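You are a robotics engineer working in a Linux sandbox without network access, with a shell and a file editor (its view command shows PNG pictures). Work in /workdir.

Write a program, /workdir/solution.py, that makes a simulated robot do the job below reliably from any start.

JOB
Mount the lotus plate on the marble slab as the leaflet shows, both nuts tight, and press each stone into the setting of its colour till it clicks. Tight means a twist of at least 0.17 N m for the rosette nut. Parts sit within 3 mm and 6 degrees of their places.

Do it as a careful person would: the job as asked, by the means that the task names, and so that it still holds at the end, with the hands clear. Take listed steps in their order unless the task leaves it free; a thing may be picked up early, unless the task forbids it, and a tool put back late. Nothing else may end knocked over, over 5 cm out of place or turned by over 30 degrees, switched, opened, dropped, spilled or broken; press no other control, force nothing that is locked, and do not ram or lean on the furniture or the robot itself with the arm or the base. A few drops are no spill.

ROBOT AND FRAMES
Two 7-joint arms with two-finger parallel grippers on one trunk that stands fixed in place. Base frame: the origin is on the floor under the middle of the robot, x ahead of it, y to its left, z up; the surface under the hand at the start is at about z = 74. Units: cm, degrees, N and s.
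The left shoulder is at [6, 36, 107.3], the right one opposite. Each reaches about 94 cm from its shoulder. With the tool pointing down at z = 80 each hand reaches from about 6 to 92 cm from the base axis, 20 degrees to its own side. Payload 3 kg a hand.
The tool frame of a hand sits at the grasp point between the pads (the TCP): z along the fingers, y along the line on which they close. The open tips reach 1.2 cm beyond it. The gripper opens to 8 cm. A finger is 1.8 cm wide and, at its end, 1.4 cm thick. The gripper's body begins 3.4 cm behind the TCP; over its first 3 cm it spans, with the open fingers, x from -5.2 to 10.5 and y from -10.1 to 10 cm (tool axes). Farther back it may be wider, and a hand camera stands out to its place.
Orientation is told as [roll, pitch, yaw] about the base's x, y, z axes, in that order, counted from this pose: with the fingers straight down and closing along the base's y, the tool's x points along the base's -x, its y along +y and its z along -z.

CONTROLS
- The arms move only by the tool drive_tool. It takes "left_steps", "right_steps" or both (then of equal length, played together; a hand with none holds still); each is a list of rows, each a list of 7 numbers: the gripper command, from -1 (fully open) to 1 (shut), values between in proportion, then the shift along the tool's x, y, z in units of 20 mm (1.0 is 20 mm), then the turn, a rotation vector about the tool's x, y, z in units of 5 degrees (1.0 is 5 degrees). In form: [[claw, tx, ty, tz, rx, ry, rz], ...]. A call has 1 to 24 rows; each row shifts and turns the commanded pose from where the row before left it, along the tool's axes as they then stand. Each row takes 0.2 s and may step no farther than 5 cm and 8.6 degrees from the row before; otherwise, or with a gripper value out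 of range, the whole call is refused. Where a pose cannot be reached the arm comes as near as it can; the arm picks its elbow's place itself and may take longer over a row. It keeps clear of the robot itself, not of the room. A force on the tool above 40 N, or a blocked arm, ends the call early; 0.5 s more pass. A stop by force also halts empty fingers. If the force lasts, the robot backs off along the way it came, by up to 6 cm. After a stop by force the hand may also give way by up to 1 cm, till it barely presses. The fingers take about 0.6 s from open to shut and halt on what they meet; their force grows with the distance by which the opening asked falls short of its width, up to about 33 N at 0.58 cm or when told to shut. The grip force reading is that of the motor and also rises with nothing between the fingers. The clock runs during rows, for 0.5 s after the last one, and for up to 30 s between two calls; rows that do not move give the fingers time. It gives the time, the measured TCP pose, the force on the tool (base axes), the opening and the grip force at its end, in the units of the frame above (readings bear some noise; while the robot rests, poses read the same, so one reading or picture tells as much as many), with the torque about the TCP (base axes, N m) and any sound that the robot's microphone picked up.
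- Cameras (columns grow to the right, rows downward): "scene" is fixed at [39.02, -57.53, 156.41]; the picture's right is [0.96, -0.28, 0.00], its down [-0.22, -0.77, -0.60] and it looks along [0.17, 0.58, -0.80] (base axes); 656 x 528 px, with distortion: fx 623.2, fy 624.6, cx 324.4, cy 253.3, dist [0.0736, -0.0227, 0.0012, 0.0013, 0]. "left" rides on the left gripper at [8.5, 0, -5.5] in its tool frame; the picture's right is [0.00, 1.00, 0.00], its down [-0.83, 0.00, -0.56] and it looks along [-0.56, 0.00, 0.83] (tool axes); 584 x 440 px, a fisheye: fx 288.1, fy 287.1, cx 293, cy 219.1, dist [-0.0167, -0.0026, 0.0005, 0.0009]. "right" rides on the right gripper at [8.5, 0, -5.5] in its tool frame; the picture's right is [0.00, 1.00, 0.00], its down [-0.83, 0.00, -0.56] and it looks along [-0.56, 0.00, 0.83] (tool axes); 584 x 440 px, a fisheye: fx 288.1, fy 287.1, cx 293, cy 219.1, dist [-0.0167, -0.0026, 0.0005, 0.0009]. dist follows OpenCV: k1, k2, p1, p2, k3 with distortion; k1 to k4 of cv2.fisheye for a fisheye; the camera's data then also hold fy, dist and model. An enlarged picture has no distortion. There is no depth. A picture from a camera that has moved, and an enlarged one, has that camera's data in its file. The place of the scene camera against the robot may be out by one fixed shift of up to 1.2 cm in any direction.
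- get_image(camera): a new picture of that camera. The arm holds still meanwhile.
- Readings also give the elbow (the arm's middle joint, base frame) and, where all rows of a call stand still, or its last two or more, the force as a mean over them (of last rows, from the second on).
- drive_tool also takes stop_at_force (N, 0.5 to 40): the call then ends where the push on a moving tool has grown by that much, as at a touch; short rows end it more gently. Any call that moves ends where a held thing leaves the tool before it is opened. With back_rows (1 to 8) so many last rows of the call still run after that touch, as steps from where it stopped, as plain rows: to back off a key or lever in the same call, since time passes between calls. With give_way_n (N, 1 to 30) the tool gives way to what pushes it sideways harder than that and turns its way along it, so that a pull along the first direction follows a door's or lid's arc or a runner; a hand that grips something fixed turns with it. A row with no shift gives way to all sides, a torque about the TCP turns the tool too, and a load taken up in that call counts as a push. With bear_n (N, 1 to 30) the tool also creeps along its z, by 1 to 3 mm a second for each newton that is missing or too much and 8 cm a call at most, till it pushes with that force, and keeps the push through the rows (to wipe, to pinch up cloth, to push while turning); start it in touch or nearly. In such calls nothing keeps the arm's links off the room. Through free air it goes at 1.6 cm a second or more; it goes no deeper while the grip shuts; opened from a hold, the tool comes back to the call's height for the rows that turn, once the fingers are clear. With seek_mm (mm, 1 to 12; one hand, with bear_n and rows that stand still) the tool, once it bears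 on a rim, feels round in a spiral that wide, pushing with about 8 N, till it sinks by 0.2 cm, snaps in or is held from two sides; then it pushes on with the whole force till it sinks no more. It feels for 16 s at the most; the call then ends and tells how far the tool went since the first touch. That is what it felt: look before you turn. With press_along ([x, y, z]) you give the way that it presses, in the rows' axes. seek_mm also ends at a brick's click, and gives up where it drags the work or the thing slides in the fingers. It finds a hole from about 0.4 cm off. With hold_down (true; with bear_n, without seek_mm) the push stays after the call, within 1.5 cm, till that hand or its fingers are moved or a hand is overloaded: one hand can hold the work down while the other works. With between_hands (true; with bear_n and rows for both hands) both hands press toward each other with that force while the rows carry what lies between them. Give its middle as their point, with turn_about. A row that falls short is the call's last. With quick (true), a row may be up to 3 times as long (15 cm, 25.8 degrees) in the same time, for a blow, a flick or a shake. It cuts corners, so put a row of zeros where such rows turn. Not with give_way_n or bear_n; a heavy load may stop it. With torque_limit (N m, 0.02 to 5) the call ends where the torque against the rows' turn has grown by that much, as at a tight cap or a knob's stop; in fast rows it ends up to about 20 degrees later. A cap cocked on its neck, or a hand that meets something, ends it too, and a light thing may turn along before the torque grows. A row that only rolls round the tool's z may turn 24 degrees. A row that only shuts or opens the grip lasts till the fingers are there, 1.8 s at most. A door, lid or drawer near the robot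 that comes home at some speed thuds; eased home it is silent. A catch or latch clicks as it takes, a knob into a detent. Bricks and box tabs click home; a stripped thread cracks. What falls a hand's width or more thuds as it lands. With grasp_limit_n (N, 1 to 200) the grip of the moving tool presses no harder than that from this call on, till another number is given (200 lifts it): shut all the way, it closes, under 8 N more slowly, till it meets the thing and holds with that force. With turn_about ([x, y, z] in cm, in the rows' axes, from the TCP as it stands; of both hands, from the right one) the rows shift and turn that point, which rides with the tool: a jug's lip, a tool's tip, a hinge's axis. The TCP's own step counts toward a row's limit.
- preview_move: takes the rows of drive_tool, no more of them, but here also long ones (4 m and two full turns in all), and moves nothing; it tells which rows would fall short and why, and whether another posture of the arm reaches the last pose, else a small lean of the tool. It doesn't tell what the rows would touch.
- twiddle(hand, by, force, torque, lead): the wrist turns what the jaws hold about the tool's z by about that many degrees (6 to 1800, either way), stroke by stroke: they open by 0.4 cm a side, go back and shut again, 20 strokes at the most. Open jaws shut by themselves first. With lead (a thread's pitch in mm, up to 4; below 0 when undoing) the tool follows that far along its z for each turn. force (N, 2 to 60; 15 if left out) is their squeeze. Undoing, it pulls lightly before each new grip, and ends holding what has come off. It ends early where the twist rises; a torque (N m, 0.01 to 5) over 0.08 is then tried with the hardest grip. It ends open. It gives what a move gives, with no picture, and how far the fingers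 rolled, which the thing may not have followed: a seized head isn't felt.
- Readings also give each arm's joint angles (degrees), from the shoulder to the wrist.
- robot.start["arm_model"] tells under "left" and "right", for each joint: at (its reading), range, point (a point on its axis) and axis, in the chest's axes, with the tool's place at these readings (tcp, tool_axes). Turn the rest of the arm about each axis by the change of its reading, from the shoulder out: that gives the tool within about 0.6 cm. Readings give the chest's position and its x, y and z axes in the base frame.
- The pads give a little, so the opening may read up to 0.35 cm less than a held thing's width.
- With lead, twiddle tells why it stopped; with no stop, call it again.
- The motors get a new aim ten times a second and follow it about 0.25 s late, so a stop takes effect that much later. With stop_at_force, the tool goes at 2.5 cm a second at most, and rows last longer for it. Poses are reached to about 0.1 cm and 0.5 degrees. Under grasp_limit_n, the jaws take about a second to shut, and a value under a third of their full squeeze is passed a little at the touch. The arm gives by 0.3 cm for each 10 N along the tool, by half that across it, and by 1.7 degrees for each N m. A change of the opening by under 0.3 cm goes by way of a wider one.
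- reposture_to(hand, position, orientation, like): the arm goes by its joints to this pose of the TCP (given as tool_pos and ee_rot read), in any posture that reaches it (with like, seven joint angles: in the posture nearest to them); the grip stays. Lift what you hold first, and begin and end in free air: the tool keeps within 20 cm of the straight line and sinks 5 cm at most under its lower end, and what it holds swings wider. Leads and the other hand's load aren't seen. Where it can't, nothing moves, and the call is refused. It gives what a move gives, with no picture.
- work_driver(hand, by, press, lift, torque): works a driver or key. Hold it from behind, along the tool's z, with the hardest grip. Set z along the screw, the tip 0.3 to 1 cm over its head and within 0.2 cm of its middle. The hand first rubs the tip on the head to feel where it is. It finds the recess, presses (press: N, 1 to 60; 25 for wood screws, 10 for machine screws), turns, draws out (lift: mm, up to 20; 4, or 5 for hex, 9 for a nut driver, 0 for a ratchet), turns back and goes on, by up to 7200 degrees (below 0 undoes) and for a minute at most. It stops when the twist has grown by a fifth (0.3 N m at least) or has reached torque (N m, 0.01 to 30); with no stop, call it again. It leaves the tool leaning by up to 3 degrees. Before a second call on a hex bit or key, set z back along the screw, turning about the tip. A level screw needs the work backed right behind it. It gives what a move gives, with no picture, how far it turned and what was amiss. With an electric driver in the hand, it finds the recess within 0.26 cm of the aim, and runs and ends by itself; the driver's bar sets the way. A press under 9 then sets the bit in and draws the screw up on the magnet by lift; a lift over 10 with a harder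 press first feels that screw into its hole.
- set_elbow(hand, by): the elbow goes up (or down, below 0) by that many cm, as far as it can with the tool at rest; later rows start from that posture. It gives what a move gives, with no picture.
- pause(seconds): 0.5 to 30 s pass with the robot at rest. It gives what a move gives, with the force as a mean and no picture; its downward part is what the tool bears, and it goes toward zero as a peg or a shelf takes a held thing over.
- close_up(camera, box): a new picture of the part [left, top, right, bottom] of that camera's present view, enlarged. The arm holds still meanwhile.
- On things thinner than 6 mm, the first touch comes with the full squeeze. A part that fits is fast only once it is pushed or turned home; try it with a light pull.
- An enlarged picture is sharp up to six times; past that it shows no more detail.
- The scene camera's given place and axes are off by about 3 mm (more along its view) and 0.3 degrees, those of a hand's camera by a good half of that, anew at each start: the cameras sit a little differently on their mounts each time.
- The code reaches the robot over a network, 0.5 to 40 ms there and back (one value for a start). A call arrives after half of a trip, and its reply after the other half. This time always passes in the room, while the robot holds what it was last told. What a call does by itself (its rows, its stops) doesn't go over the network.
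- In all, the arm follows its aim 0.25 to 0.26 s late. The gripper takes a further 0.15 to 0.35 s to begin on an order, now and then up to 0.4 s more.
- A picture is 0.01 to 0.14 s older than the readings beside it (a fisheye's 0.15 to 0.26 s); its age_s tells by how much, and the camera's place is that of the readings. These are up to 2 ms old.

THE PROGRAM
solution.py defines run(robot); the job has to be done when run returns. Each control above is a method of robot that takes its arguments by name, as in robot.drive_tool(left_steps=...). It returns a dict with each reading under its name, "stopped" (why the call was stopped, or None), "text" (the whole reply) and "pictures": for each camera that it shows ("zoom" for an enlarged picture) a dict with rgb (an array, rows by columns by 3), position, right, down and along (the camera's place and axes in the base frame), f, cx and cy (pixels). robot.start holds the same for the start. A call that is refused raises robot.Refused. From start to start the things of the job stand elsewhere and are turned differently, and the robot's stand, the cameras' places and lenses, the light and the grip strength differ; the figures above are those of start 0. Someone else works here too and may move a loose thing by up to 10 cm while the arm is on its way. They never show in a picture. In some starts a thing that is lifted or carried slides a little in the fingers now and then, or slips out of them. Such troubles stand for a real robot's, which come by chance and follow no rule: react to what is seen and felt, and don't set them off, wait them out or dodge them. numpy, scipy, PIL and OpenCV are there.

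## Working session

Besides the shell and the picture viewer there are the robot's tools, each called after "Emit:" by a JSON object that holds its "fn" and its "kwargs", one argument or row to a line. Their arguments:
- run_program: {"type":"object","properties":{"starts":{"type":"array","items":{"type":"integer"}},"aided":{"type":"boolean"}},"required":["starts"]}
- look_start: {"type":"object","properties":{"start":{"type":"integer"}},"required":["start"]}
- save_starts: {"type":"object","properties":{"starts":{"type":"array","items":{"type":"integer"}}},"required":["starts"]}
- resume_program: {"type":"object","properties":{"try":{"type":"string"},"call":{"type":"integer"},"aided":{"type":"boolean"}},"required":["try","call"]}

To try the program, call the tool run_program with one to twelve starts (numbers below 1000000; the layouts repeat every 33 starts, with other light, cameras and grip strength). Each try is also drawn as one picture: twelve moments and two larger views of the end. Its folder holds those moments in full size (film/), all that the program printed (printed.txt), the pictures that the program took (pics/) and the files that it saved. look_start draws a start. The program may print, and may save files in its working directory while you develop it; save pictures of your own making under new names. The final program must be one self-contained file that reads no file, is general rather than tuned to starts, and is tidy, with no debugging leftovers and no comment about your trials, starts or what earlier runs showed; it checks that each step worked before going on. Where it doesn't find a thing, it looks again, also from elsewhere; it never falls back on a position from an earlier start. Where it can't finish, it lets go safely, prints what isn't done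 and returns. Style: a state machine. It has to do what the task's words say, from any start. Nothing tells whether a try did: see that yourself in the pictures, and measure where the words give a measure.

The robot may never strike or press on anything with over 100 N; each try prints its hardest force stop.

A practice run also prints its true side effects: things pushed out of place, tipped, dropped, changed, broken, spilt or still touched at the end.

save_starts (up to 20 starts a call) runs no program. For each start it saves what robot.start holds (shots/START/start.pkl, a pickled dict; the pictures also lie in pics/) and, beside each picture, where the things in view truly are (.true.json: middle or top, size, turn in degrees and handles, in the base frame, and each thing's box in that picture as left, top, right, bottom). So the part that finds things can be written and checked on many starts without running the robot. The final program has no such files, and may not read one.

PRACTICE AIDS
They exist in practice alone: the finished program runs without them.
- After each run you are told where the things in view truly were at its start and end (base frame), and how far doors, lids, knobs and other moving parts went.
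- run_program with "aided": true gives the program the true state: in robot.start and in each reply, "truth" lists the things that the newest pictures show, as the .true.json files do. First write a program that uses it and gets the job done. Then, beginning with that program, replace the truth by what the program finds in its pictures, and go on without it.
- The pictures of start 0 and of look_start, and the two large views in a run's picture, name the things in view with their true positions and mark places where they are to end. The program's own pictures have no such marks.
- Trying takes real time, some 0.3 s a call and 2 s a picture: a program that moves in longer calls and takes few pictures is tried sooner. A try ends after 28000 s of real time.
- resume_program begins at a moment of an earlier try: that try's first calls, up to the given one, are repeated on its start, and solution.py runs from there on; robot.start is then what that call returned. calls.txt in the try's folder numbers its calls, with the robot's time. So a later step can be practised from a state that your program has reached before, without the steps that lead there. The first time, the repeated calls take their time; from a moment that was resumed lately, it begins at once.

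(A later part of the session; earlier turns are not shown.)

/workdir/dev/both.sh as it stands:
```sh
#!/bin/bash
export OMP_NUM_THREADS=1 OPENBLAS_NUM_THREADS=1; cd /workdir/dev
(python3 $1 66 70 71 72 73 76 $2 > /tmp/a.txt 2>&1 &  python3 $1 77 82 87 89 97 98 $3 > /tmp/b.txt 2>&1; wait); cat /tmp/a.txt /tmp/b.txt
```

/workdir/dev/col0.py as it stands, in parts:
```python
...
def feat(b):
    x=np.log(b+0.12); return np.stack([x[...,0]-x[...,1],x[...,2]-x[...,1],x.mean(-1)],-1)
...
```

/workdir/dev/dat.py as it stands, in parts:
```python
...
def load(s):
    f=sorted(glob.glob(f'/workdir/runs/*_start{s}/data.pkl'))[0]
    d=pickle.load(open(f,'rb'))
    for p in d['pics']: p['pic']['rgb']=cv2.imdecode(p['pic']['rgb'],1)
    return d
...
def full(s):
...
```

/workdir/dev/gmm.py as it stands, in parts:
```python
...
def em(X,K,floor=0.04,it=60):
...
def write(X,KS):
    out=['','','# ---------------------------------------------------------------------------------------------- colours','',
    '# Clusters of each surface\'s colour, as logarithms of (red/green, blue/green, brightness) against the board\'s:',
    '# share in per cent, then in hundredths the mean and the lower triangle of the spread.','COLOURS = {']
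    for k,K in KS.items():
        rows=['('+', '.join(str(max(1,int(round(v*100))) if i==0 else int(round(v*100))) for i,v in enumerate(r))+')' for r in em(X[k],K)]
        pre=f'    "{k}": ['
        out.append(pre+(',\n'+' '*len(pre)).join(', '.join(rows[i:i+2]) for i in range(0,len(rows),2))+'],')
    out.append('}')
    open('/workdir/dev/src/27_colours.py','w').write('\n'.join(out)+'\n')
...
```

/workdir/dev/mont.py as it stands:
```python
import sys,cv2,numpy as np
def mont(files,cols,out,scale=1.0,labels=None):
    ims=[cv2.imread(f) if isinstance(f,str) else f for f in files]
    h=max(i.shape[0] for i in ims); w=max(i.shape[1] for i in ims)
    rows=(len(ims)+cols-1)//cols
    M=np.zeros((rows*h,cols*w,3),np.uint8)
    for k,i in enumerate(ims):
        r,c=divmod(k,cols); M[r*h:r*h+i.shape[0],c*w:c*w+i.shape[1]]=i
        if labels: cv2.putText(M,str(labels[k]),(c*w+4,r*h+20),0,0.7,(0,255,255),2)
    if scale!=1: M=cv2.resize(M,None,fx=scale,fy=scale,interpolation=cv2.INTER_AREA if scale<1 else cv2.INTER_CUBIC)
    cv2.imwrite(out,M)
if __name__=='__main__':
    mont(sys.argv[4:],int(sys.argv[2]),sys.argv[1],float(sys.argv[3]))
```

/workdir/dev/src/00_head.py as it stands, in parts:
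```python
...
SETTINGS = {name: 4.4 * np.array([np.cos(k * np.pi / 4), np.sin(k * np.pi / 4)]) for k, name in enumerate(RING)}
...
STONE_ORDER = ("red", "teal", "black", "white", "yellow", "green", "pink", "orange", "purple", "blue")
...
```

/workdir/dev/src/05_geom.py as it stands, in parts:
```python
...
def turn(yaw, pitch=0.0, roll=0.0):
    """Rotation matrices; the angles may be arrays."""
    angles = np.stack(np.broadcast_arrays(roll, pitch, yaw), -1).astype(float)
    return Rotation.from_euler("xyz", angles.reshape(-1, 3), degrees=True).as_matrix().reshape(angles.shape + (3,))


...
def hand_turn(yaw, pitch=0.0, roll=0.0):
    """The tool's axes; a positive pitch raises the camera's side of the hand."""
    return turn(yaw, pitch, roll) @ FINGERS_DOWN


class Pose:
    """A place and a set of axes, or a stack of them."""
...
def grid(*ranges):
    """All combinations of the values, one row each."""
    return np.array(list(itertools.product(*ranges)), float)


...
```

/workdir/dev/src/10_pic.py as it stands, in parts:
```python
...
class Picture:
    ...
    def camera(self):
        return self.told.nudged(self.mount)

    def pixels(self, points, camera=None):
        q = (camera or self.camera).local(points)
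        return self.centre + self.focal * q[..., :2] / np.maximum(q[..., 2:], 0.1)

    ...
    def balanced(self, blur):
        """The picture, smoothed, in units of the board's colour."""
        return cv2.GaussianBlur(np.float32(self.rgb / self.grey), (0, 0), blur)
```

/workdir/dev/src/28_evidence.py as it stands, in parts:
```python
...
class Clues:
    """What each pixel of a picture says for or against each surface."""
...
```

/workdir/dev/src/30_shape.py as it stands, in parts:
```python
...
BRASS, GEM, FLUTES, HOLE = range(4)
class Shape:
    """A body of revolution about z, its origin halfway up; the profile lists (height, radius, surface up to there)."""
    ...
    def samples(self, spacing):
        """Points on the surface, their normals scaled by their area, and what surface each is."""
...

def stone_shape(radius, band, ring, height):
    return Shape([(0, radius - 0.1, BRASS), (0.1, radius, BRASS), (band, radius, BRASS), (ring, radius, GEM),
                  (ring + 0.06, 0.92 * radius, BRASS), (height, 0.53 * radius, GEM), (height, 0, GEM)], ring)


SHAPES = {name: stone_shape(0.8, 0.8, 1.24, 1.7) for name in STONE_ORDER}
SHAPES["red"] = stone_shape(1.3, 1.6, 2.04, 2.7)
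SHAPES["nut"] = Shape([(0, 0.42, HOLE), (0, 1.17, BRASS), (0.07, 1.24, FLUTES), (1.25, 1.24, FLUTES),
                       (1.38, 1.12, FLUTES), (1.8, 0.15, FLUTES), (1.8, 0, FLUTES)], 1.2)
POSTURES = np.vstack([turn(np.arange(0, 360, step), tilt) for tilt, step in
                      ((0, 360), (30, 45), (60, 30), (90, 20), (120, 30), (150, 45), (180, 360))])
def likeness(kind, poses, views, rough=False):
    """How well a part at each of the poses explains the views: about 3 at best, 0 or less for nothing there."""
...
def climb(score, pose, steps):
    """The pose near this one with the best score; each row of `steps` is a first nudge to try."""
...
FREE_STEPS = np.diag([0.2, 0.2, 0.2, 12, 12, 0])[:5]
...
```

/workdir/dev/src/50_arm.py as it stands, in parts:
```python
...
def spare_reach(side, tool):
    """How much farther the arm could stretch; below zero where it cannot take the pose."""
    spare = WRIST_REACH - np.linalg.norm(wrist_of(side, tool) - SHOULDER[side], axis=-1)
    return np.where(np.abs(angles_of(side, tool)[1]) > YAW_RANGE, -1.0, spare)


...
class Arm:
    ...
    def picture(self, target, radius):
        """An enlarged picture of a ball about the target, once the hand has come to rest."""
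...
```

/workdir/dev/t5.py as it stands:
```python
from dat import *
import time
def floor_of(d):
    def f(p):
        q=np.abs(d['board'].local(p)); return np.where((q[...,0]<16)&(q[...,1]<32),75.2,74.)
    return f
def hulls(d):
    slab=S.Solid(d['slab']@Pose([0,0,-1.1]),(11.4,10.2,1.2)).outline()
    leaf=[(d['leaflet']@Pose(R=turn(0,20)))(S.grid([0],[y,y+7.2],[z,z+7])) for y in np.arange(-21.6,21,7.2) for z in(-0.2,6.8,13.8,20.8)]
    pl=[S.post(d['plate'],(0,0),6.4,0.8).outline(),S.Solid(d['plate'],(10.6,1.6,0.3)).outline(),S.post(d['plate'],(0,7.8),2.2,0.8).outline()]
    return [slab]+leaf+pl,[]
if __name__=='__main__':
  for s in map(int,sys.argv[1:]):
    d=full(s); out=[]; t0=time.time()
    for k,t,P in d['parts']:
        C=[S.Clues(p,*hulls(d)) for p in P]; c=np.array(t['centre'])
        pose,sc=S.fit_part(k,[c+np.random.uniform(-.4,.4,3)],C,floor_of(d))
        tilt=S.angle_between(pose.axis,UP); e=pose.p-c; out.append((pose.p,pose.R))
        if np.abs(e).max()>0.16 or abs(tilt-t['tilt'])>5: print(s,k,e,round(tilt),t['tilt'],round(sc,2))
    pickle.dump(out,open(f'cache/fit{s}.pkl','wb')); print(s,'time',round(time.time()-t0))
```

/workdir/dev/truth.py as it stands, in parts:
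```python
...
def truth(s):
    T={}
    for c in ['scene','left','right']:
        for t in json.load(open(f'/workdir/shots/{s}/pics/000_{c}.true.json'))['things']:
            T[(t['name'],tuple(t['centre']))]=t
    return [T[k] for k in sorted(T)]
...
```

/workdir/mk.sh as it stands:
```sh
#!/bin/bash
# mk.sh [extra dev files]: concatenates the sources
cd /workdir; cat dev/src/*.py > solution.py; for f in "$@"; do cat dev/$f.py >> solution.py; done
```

View /workdir/view/a.png

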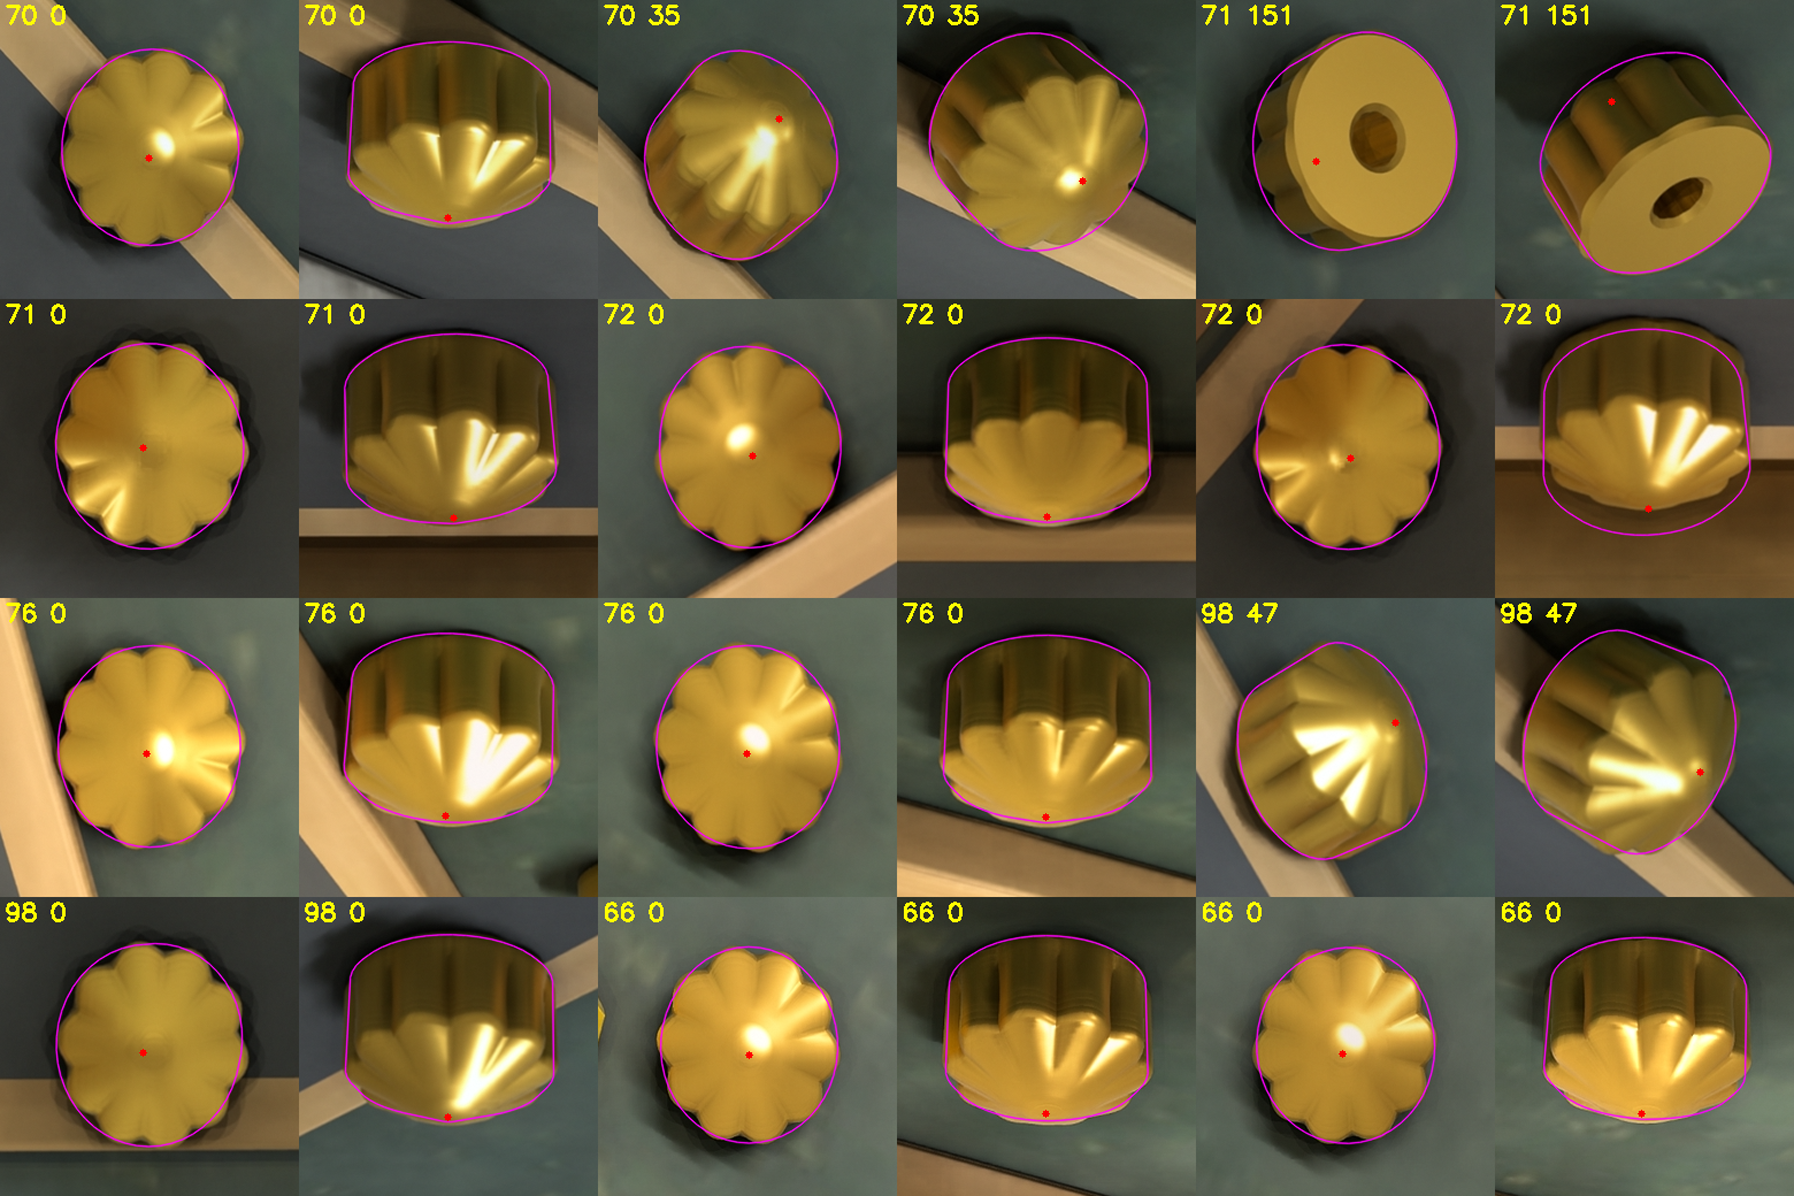

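```bash
cd /workdir/dev; cat > t6.py <<'E'
from dat import *
from t5 import hulls,floor_of
from col0 import feat
from scipy.optimize import minimize
d=full(72); F=pickle.load(open('cache/fit72.pkl','rb'))
for (k,t,P),f in zip(d['parts'],F):
    if k=='nut' and t['centre'][2]>75.5:
        p=P[1]; c=np.int32(p.pixels(f[0])); f=feat(p.balanced(1.5)); print(t['centre'],d['board'].p)
        for dy in(-70,-30,20,60,85,100,125,150,200): print(dy,f[c[1]+dy,c[0]-40],f[c[1]+dy,c[0]+110])
which=sys.argv[1]
D=[]
for s in (66,70,71,73,76,77,87,89,97,98):
    d=full(s); F=pickle.load(open(f'cache/fit{s}.pkl','rb')); n=0
    for (k,t,P),f in zip(d['parts'],F):
        if (k if k in('nut','red') else 'small')==which and t['tilt']<1 and n<2 and (k in('nut','red') or (hash(k)+s)%3==0):
            n+=1; C=[S.Clues(p,*hulls(d)) for p in P]
            V=[(v,np.linalg.norm(v.camera.p-f[0])) for v in C]; S.likeness(k,Pose(*f),V)
            for v in C: v.odds=None; v.picture.rgb=np.zeros((584,584,0)); v.__dict__.pop('grain',0)
            D.append([k,Pose(f[0]),V,floor_of(d)(f[0])])
def shape(x):
    if which=='nut': return S.Shape([(0,0.42,S.HOLE),(0,x[0]-0.07,S.BRASS),(0.07,x[0],S.FLUTES),(x[1],x[0],S.FLUTES),(x[2],x[3],S.FLUTES),(x[4],0.15,S.FLUTES),(x[4],0,S.FLUTES)],1.2)
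    return S.Shape([(0,x[0]-0.1,S.BRASS),(0.1,x[0],S.BRASS),(x[1],x[0],S.BRASS),(x[2],x[0],S.GEM),(x[2]+0.06,x[4],S.BRASS),(x[3],x[5],S.GEM),(x[3],0,S.GEM)],x[2])
x=np.array(dict(nut=[1.24,1.25,1.38,1.12,1.8],small=[.8,.8,1.24,1.7,.74,.42],red=[1.3,1.6,2.04,2.7,1.2,.69])[which])
for it in range(3):
    sh=shape(x)
    for k in S.SHAPES: S.SHAPES[k]=sh
    for e in D: e[1]=S.climb(lambda p:S.likeness(e[0],p,e[2])[0],Pose([*e[1].p[:2],e[3]+sh.height/2]),S.FREE_STEPS[:2]/2)[0]
    def cost(x):
        sh=shape(x); sh.fine=sh.samples(0.05*sh.radius)
        for k in S.SHAPES: S.SHAPES[k]=sh
        return -np.mean([S.likeness(k,Pose([*p.p[:2],z+sh.height/2]),V)[0] for k,p,V,z in D])
    r=minimize(cost,x,method='Nelder-Mead',options=dict(initial_simplex=np.vstack([x,x+0.05*np.eye(len(x))]),maxfev=150)); x=r.x; print(which,len(D),x.round(3).tolist(),r.fun)
E
export OMP_NUM_THREADS=1; (python3 t6.py nut & python3 t6.py small | tail -3; python3 t6.py red | tail -3; wait)
```

```text
125 [ 0.24 -0.52 -0.03] [ 0.25 -0.51  0.02]
150 [ 0.23 -0.5   0.1 ] [ 0.23 -0.51  0.14]
200 [ 0.22 -0.5   0.23] [ 0.22 -0.5   0.21]
[61.9, 24.8, 76.1] [72.  -5.  75.2]
-70 [ 0.31 -0.99 -0.78] [ 0.01  0.01 -0.13]
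-30 [ 0.28 -0.98 -0.11] [ 0.02 -0.   -0.11]
20 [ 0.29 -0.95  0.15] [ 0.37 -0.73 -0.57]
60 [ 0.31 -0.65 -0.4 ] [ 0.31 -0.62 -0.35]
85 [ 0.28 -0.58 -0.21] [ 0.27 -0.55 -0.12]
100 [ 0.26 -0.54 -0.12] [ 0.26 -0.52  0.02]
125 [ 0.24 -0.52 -0.03] [ 0.25 -0.51  0.02]
150 [ 0.23 -0.5   0.1 ] [ 0.23 -0.51  0.14]
200 [ 0.22 -0.5   0.23] [ 0.22 -0.5   0.21]
125 [ 0.24 -0.52 -0.03] [ 0.25 -0.51  0.02]
150 [ 0.23 -0.5   0.1 ] [ 0.23 -0.51  0.14]
200 [ 0.22 -0.5   0.23] [ 0.22 -0.5   0.21]Traceback (most recent call last):
  File "/workdir/dev/t6.py", line 32, in <module>
    r=minimize(cost,x,method='Nelder-Mead',options=dict(initial_simplex=np.vstack([x,x+0.05*np.eye(len(x))]),maxfev=150)); x=r.x; print(which,len(D),x.round(3).tolist(),r.fun)
    res = _minimize_neldermead(fun, x0, args, callback, bounds=bounds,
                               **options)
    fxr = func(xr)
    fx = function(np.copy(x), *(wrapper_args + args))
  File "/workdir/dev/t6.py", line 31, in cost
    return -np.mean([S.likeness(k,Pose([*p.p[:2],z+sh.height/2]),V)[0] for k,p,V,z in D])
                     ~~~~~~~~~~^^^^^^^^^^^^^^^^^^^^^^^^^^^^^^^^^^^^
  File "/workdir/solution.py", line 535, in likeness
    layers = np.moveaxis(view.picture.sample(view.layer(kind, blur), pixels), -1, 0)
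                                             ~~~~~~~~~~^^^^^^^^^^^^
  File "/workdir/solution.py", line 464, in layer
    others = [self.odds[kind]] if kind != "nut" else self.grain
              ~~~~~~~~~^^^^^^
TypeError: 'NoneType' object is not subscriptable
Traceback (most recent call last):
  File "/workdir/dev/t6.py", line 32, in <module>
    r=minimize(cost,x,method='Nelder-Mead',options=dict(initial_simplex=np.vstack([x,x+0.05*np.eye(len(x))]),maxfev=150)); x=r.x; print(which,len(D),x.round(3).tolist(),r.fun)
  File "/workdir/dev/t6.py", line 31, in cost
    return -np.mean([S.likeness(k,Pose([*p.p[:2],z+sh.height/2]),V)[0] for k,p,V,z in D])
                     ~~~~~~~~~~^^^^^^^^^^^^^^^^^^^^^^^^^^^^^^^^^^^^
  File "/workdir/solution.py", line 535, in likeness
    layers = np.moveaxis(view.picture.sample(view.layer(kind, blur), pixels), -1, 0)
                                             ~~~~~~~~~~^^^^^^^^^^^^
  File "/workdir/solution.py", line 464, in layer
    others = [self.odds[kind]] if kind != "nut" else self.grain
                                                     ^^^^^^^^^^
  File "/workdir/solution.py", line 471, in grain
    down, right = np.gradient(np.log(self.picture.balanced(1.5)[..., :2].mean(-1) + 0.12))
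                                     ~~~~~~~~~~~~~~~~~~~~~^^^^^
  File "/workdir/solution.py", line 195, in balanced
    return cv2.GaussianBlur(np.float32(self.rgb / self.grey), (0, 0), blur)
                                       ~~~~~~~~~^~~~~~~~~~~
ValueError: operands could not be broadcast together with shapes (584,584,0) (3,) 
Traceback (most recent call last):
  File "/workdir/dev/t6.py", line 32, in <module>
    r=minimize(cost,x,method='Nelder-Mead',options=dict(initial_simplex=np.vstack([x,x+0.05*np.eye(len(x))]),maxfev=150)); x=r.x; print(which,len(D),x.round(3).tolist(),r.fun)
  File "/workdir/dev/t6.py", line 31, in cost
    return -np.mean([S.likeness(k,Pose([*p.p[:2],z+sh.height/2]),V)[0] for k,p,V,z in D])
                     ~~~~~~~~~~^^^^^^^^^^^^^^^^^^^^^^^^^^^^^^^^^^^^
  File "/workdir/solution.py", line 535, in likeness
    layers = np.moveaxis(view.picture.sample(view.layer(kind, blur), pixels), -1, 0)
                                             ~~~~~~~~~~^^^^^^^^^^^^
  File "/workdir/solution.py", line 464, in layer
    others = [self.odds[kind]] if kind != "nut" else self.grain
              ~~~~~~~~~^^^^^^
TypeError: 'NoneType' object is not subscriptable
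```

```bash
cd /workdir/dev; python3 - <<'E'
p='gmm.py'; s=open(p).read()
s=s.replace("for r in em(X[k],K)]","for r in em(X[k],K)+([[.02,.28,-.57,-.18,.05,-.06,.07,-.15,.18,.18]] if k=='ground' else [])]")
open(p,'w').write(s)
p='t6.py'; s=open(p).read()
s=s[:s.index("d=full(72)")]+s[s.index("which=sys"):]
s=s.replace("v.__dict__.pop('grain',0)","v.__dict__.pop('grain',0); v.layer=(lambda im:lambda *a:im)(list(v.layers.values())[0])")
open(p,'w').write(s)
E
python3 - <<'E'
import gmm,pickle
gmm.write(pickle.load(open('cache/X1.pkl','rb')),dict(gmm.KS,ground=9))
E
../mk.sh
export OMP_NUM_THREADS=1; (python3 t6.py nut 2>&1 | tail -3 & python3 t6.py small 2>&1| tail -3; python3 t6.py red 2>&1 | tail -3; wait)
```

```text
small 19 [0.768, 0.759, 1.231, 1.673, 0.742, 0.486] -5.51134721541505
small 19 [0.768, 0.759, 1.232, 1.671, 0.743, 0.488] -5.511786179893317
small 19 [0.767, 0.759, 1.232, 1.668, 0.743, 0.494] -5.511873826425664
nut 17 [1.225, 1.171, 1.31, 1.024, 1.818] -14.754234333694987
nut 17 [1.225, 1.169, 1.306, 1.023, 1.806] -14.759877757647779
nut 17 [1.225, 1.169, 1.306, 1.022, 1.806] -14.759281915430845
red 9 [1.257, 1.507, 1.983, 2.664, 1.214, 0.79] -15.612905143640116
red 9 [1.261, 1.502, 1.977, 2.66, 1.215, 0.789] -15.65796561041567
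red 9 [1.264, 1.5, 1.974, 2.658, 1.214, 0.786] -15.669943715757334
```

```bash
cd /workdir/dev; python3 - <<'E'
p='src/30_shape.py'; s=open(p).read()
s=s[:s.index('def stone_shape')]+'''def stone_shape(radius, band, ring, height):
    return Shape([(0, radius - 0.1, BRASS), (0.1, radius, BRASS), (band, radius, BRASS), (ring, radius, GEM),
                  (ring + 0.06, 0.965 * radius, BRASS), (height, 0.63 * radius, GEM), (height, 0, GEM)], ring)


SHAPES = dict.fromkeys(STONE_ORDER, stone_shape(0.77, 0.76, 1.23, 1.67))
SHAPES["red"] = stone_shape(1.265, 1.5, 1.975, 2.66)
SHAPES["nut"] = Shape([(0, 0.42, HOLE), (0, 1.16, BRASS), (0.07, 1.225, FLUTES), (1.17, 1.225, FLUTES),
                       (1.31, 1.02, FLUTES), (1.8, 0.15, FLUTES), (1.8, 0, FLUTES)], 1.17)
'''+s[s.index('POSTURES ='):]
open(p,'w').write(s)
E
../mk.sh; ./both.sh t5.py | grep -v time; cat truth.py; python3 - <<'E'
from truth import *
import numpy as np
for s in range(33):
    T=truth(s); g=lambda n:[t for t in T if n in t['name']]
    b=g('work board')[0]['centre']; l=g('leaflet'); o=[]
    for t in T:
        if 'stone' in t['name'] or 'nut' in t['name']:
            r=np.array(t['centre'][:2])-b[:2]
            if abs(r[1])>29.5 or r[0]>15: o.append(f"{t['name'][:4]}({r[0]:.1f},{r[1]:.1f},{t['tilt']})")
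    print(s,b[:2],[(round(x['centre'][0]-b[0]-9.6,1),round(x['centre'][1]-b[1],1),x['yaw']) for x in l],*o)
print({(t['name']) for s in range(33) for t in truth(s)})
for s in (0,1,2,3,4,5):
    T=truth(s); b=[t for t in T if 'work board' in t['name']][0]['centre']
    print([(t['name'],np.round(np.array(t['centre'])-[b[0],b[1],0],1).tolist(),t['size'],t['yaw']) for t in T if 'basket' in t['name'] or 'folded' in t['name']])
E
```

```text
66 orange [ 0.09 -0.1   0.01] 174 180 6.48
66 nut [-0.02 -0.09 -0.03] 6 0 14.69
66 nut [-0.05 -0.09 -0.  ] 5 0 14.85
70 nut [-0.08  0.03  0.01] 41 35 17.35
72 nut [-0.11  0.   -0.05] 6 0 14.93
72 nut [-0.11  0.04  0.04] 7 0 15.59
76 nut [0.05 0.05 0.02] 5 0 14.21
76 nut [ 0.03  0.05 -0.02] 6 0 15.89
77 black [-0.06  0.16 -0.01] 169 180 5.87
98 nut [0.07 0.04 0.01] 7 0 15.34
import json,pickle
def truth(s):
    T={}
    for c in ['scene','left','right']:
        for t in json.load(open(f'/workdir/shots/{s}/pics/000_{c}.true.json'))['things']:
            T[(t['name'],tuple(t['centre']))]=t
    return [T[k] for k in sorted(T)]
def start(s): return pickle.load(open(f'/workdir/shots/{s}/start.pkl','rb'))
0 [67.0, 0.0] [] oran(18.9,-10.9,180)Traceback (most recent call last):
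  File "<stdin>", line 5, in <module>
IndexError: list index out of range
```

```bash
cd /workdir/dev; cat > tr2.py <<'E'
from truth import *
import numpy as np,glob,pickle
def alltruth(s):
    T={(t['name'],tuple(t['centre'])):t for t in truth(s)}
    for q in(s+33,s+66):
        for f in glob.glob(f'/workdir/runs/*_start{q}/data.pkl')[:1]:
            have={k[0] for k in T}
            for t in pickle.load(open(f,'rb'))['truth']:
                if t['name'] not in have: T[(t['name'],tuple(t['centre']))]=t
    return list(T.values())
if __name__=='__main__':
  for s in range(33):
    T=alltruth(s); g=lambda n:[t for t in T if n in t['name']]
    if not g('work board'): print(s,'?'); continue
    b=g('work board')[0]['centre']; l=g('leaflet'); o=[]
    for t in T:
        if 'stone' in t['name'] or 'nut' in t['name']:
            r=np.array(t['centre'][:2])-b[:2]
            if abs(r[1])>29.5 or r[0]>15: o.append(f"{t['name'][:4]}({r[0]:.1f},{r[1]:.1f},{t['tilt']})")
    print(s,b[:2],[(round(x['centre'][0]-b[0]-9.6,1),round(x['centre'][1]-b[1],1),x['yaw']) for x in l],*o)
  for s in (0,2,4,5,6):
    T=alltruth(s); b=[t for t in T if 'work board' in t['name']][0]['centre']
    print([(t['name'],np.round(np.array(t['centre'])-[b[0],b[1],0],1).tolist(),t['size'],t['yaw']) for t in T if 'basket' in t['name'] or 'folded' in t['name']])
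E
python3 tr2.py
```

```text
0 [67.0, 0.0] [(19.9, -1.1, -91.0)] oran(18.9,-10.9,180)
1 ?
2 [77.0, 0.0] [(18.2, -2.4, -89.0)]
3 ?
4 [72.0, -5.0] [(20.3, -1.6, -91.0)] oran(15.3,-10.4,0) teal(15.4,-16.1,0)
5 [72.0, 0.0] [(18.6, -6.7, -91.0)]
6 [72.0, -5.0] [(20.4, -5.1, -90.0)] pink(17.8,-10.8,128) rose(-10.1,29.8,0)
7 [67.0, -10.0] [(19.4, 0.0, -90.0)] whit(17.9,-8.0,90)
8 [77.0, 0.0] [(19.7, -3.1, -91.0)] whit(15.6,-21.1,0)
9 [67.0, -5.0] [(20.0, -2.3, -90.0)]
10 [67.0, 0.0] [(19.8, 2.6, -90.0)] teal(17.3,6.2,90)
11 [72.0, 0.0] [(19.5, 2.8, -90.0)]
12 [67.0, 0.0] []
13 [67.0, 0.0] []
14 [67.0, 0.0] [] blac(15.9,-8.6,0) red (15.6,5.8,0)
15 [72.0, -5.0] [(19.1, 3.5, -90.0)]
16 [67.0, 0.0] [(19.4, 0.0, -90.0)] pink(17.0,-6.8,0)
17 [67.0, 0.0] [(19.4, 8.0, -89.0)] teal(17.5,-1.4,90)
18 ?
19 [67.0, -5.0] [] pink(16.9,-15.0,0)
20 [67.0, 0.0] []
21 [67.0, -5.0] [(20.6, 0.1, -90.0)]
22 ?
23 [67.0, 0.0] [(20.3, -0.3, -91.0)] oran(15.2,-12.7,0)
24 [67.0, 0.0] [] oran(20.5,-24.7,90) yell(15.7,-10.5,0)
25 [72.0, -5.0] [(20.0, 2.1, -91.0)] pink(17.4,-0.7,90) yell(15.8,10.1,0)
26 [67.0, -10.0] []
27 [67.0, 0.0] [(19.4, 0.0, -90.0)] gree(18.5,-8.1,168) pink(16.9,5.4,90)
28 ?
29 [67.0, 0.0] [(18.9, 1.7, -91.0)]
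30 ?
31 [72.0, -5.0] [(20.1, -5.1, -89.0)] teal(17.5,-17.1,90)
32 [67.0, 0.0] [(19.7, 4.4, -90.0)] red (15.4,-12.2,0)
[('folded blue t-shirt', [2.5, -48.6, 76.9], [28.6, 37.2, 2.0], -90.0), ('folded blue t-shirt', [3.9, -48.4, 74.9], [28.6, 37.2, 2.0], -91.0), ('washing basket', [6.5, 44.4, 77.0], [22.8, 45.0, 6.0], -90.0)]
[('folded blue t-shirt', [2.6, -48.6, 76.9], [28.6, 37.2, 2.0], -89.0), ('folded blue t-shirt', [3.9, -48.3, 74.9], [28.6, 37.2, 2.0], -91.0), ('washing basket', [6.5, 44.4, 77.0], [22.8, 45.0, 6.0], -90.0)]
[('washing basket', [6.5, 44.4, 77.0], [22.8, 45.0, 6.0], -90.0), ('folded blue t-shirt', [2.6, -48.6, 76.9], [28.6, 37.2, 2.0], -89.0), ('folded blue t-shirt', [3.9, -48.3, 74.9], [28.6, 37.2, 2.0], -91.0)]
[('folded blue t-shirt', [2.6, -48.6, 76.9], [28.6, 37.2, 2.0], -89.0), ('folded blue t-shirt', [3.9, -48.3, 74.9], [28.6, 37.2, 2.0], -91.0), ('washing basket', [6.5, 44.4, 77.0], [22.8, 45.0, 6.0], -90.0)]
[('folded blue t-shirt', [2.6, -48.6, 76.9], [28.6, 37.2, 2.0], -89.0), ('washing basket', [6.5, 44.4, 77.0], [22.8, 45.0, 6.0], -90.0)]
```

```bash
cd /workdir/dev; cat > t7.py <<'E'
from dat import *
from tr2 import alltruth
def best(p,pitches=(0,)):
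    o=[]
    for side in('left','right'):
        y,pt=S.grid(range(0,360,10),pitches).T
        o.append(S.spare_reach(side,Pose(np.tile(p,(len(y),1)),S.hand_turn(y,pt))).max())
    return np.round(o,1)
for s in range(33):
    T=alltruth(s); g=lambda n:[t for t in T if n in t['name']]
    if not g('slab'): print(s,'?'); continue
    t=g('slab')[0]; sl=Pose([*t['centre'][:2],77.4],turn(t['yaw'])); pl=g('lotus')
    st=[sl([x,0,2.3]) for x in(-8.8,8.8)]
    ring=[max(best(sl([*xy,2.3]))) for xy in S.SETTINGS.values()]
    pp=Pose([*pl[0]['centre'][:2],75.2],turn(pl[0]['yaw']))@Pose([0,-1.77,2.2]) if pl else None
    print(s,t['centre'][:2],t['yaw'],'studs',best(st[0]),best(st[1]),'set',min(ring),'mid',best(sl([0,0,2.2])),'plate',pl and (pp.p[:2].round(0),pl[0]['yaw'],pl[0]['tilt'],best(pp.p)))
E
python3 t7.py
```

```text
0 [67.5, -0.8] -16.0 studs [16.  14.2] [-0.9  2. ] set 5.3 mid [7.6 8.4] plate (array([70., 21.]), 0.0, 0, array([12.7, -1. ]))
1 [54.7, -1.0] -94.0 studs [22.3 13.3] [12.8 24.4] set 13.2 mid [18.  19.2] plate (array([70., 21.]), 0.0, 0, array([12.7, -1. ]))
2 [65.7, -12.8] 4.0 studs [ 8.3 23.4] [-1.   6.8] set 11.0 mid [ 2.2 15.1] plate (array([80., 21.]), 0.0, 0, array([ 3., -1.]))
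3 [66.0, -5.0] -90.0 studs [11.1  7.3] [ 1.3 15.2] set 4.9 mid [ 6.6 11.7] plate (array([70., 16.]), 0.0, 0, array([11.4, -1. ]))
4 [71.0, -5.0] -90.0 studs [6.7 3.1] [-1.  10.6] set 0.3 mid [2.4 7.2] plate (array([76., 16.]), 0.0, 0, array([ 6.7, -1. ]))
5 [71.0, 0.0] -90.0 studs [8.8 0.3] [0.3 8.8] set -1.0 mid [5. 5.] plate (array([76., 21.]), 0.0, 0, array([ 7.9, -1. ]))
6 [67.5, -3.8] -7.0 studs [13.8 16.8] [-1.   2.5] set 5.5 mid [6.  9.8] plate (array([76., 16.]), 0.0, 0, array([ 6.7, -1. ]))
7 [56.7, -8.4] 0.0 studs [18.1 28.9] [ 5.  13.6] set 17.2 mid [11.8 21.4] plate (array([70., 11.]), 0.0, 0, array([ 9.8, -0.8]))
8 [76.0, 0.0] -90.0 studs [ 4.2 -1. ] [-1.   4.2] set -1.0 mid [0.6 0.6] plate (array([80., 21.]), 0.0, 0, array([ 3., -1.]))
9 [70.3, -6.3] -13.0 studs [10.5 15.1] [-1.   1.3] set 4.1 mid [2.3 8.4] plate (array([70., 16.]), 0.0, 0, array([11.4, -1. ]))
10 [66.0, 0.0] -90.0 studs [13.3  4.4] [ 4.4 13.3] set 2.7 mid [9.3 9.3] plate (array([70., 21.]), 0.0, 0, array([12.7, -1. ]))
11 [71.0, 0.0] -90.0 studs [8.8 0.3] [0.3 8.8] set -1.0 mid [5. 5.] plate (array([76., 21.]), 0.0, 0, array([ 7.9, -1. ]))
12 [66.0, 0.0] -90.0 studs [13.3  4.4] [ 4.4 13.3] set 2.7 mid [9.3 9.3] plate (array([70., 21.]), 0.0, 0, array([12.7, -1. ]))
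13 [64.8, 0.3] -90.0 studs [14.6  5.2] [ 5.5 14.3] set 3.9 mid [10.4 10.1] plate (array([70., 21.]), 0.0, 0, array([12.7, -1. ]))
14 [66.0, 0.0] -90.0 studs [13.3  4.4] [ 4.4 13.3] set 2.7 mid [9.3 9.3] plate (array([70., 21.]), 0.0, 0, array([12.7, -1. ]))
15 [71.0, -5.0] -90.0 studs [6.7 3.1] [-1.  10.6] set 0.3 mid [2.4 7.2] plate (array([79., 20.]), 177.0, 0, array([ 4.6, -1. ]))
16 [49.6, 2.0] 1.0 studs [30.3 27.7] [16.8 14.4] set 20.4 mid [23.8 21.3] plate (array([70., 21.]), 0.0, 0, array([12.7, -1. ]))
17 [60.9, -0.6] -80.0 studs [18.9 10. ] [ 6.9 16.8] set 7.6 mid [13.2 13.9] plate (array([70., 21.]), 0.0, 0, array([12.7, -1. ]))
18 [66.0, 0.0] -90.0 studs [13.3  4.4] [ 4.4 13.3] set 2.7 mid [9.3 9.3] plate (array([70., 21.]), 0.0, 0, array([12.7, -1. ]))
19 [68.5, -10.7] -87.0 studs [6.6 8.5] [-1.  14.1] set 4.6 mid [ 1.3 11.8] plate (array([70., 16.]), 0.0, 0, array([11.4, -1. ]))
20 [73.2, -0.5] -100.0 studs [ 5.1 -1. ] [-0.4  8.3] set -1.0 mid [2.8 3.3] plate (array([70., 21.]), 0.0, 0, array([12.7, -1. ]))
21 [66.0, -5.0] -90.0 studs [11.1  7.3] [ 1.3 15.2] set 4.9 mid [ 6.6 11.7] plate (array([70., 16.]), 0.0, 0, array([11.4, -1. ]))
22 [66.0, 0.0] -90.0 studs [13.3  4.4] [ 4.4 13.3] set 2.7 mid [9.3 9.3] plate (array([70., 21.]), 0.0, 0, array([12.7, -1. ]))
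23 [66.0, 0.0] -90.0 studs [13.3  4.4] [ 4.4 13.3] set 2.7 mid [9.3 9.3] plate (array([70., 21.]), 0.0, 0, array([12.7, -1. ]))
24 [66.0, 0.0] -90.0 studs [13.3  4.4] [ 4.4 13.3] set 2.7 mid [9.3 9.3] plate (array([70., 21.]), 0.0, 0, array([12.7, -1. ]))
25 [71.0, -5.0] -90.0 studs [6.7 3.1] [-1.  10.6] set 0.3 mid [2.4 7.2] plate (array([76., 16.]), 0.0, 0, array([ 6.7, -1. ]))
26 [68.1, -11.3] 168.0 studs [-1.  5.] [ 9.  19.5] set 8.1 mid [ 1.2 12.4] plate (array([70., 11.]), 0.0, 0, array([ 9.8, -0.8]))
27 [66.0, 0.0] -90.0 studs [13.3  4.4] [ 4.4 13.3] set 2.7 mid [9.3 9.3] plate (array([70., 21.]), 0.0, 0, array([12.7, -1. ]))
28 [66.0, 0.0] -90.0 studs [13.3  4.4] [ 4.4 13.3] set 2.7 mid [9.3 9.3] plate (array([70., 21.]), 0.0, 0, array([12.7, -1. ]))
29 [66.0, 0.0] -90.0 studs [13.3  4.4] [ 4.4 13.3] set 2.7 mid [9.3 9.3] plate (array([70., 21.]), 0.0, 0, array([12.7, -1. ]))
30 [66.0, 0.0] -90.0 studs [13.3  4.4] [ 4.4 13.3] set 2.7 mid [9.3 9.3] plate (array([70., 21.]), 0.0, 0, array([12.7, -1. ]))
31 [71.0, -5.0] -90.0 studs [6.7 3.1] [-1.  10.6] set 0.3 mid [2.4 7.2] plate (array([76., 16.]), 0.0, 0, array([ 6.7, -1. ]))
32 [66.0, 0.0] -90.0 studs [13.3  4.4] [ 4.4 13.3] set 2.7 mid [9.3 9.3] plate (array([70., 21.]), 0.0, 0, array([12.7, -1. ]))
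```

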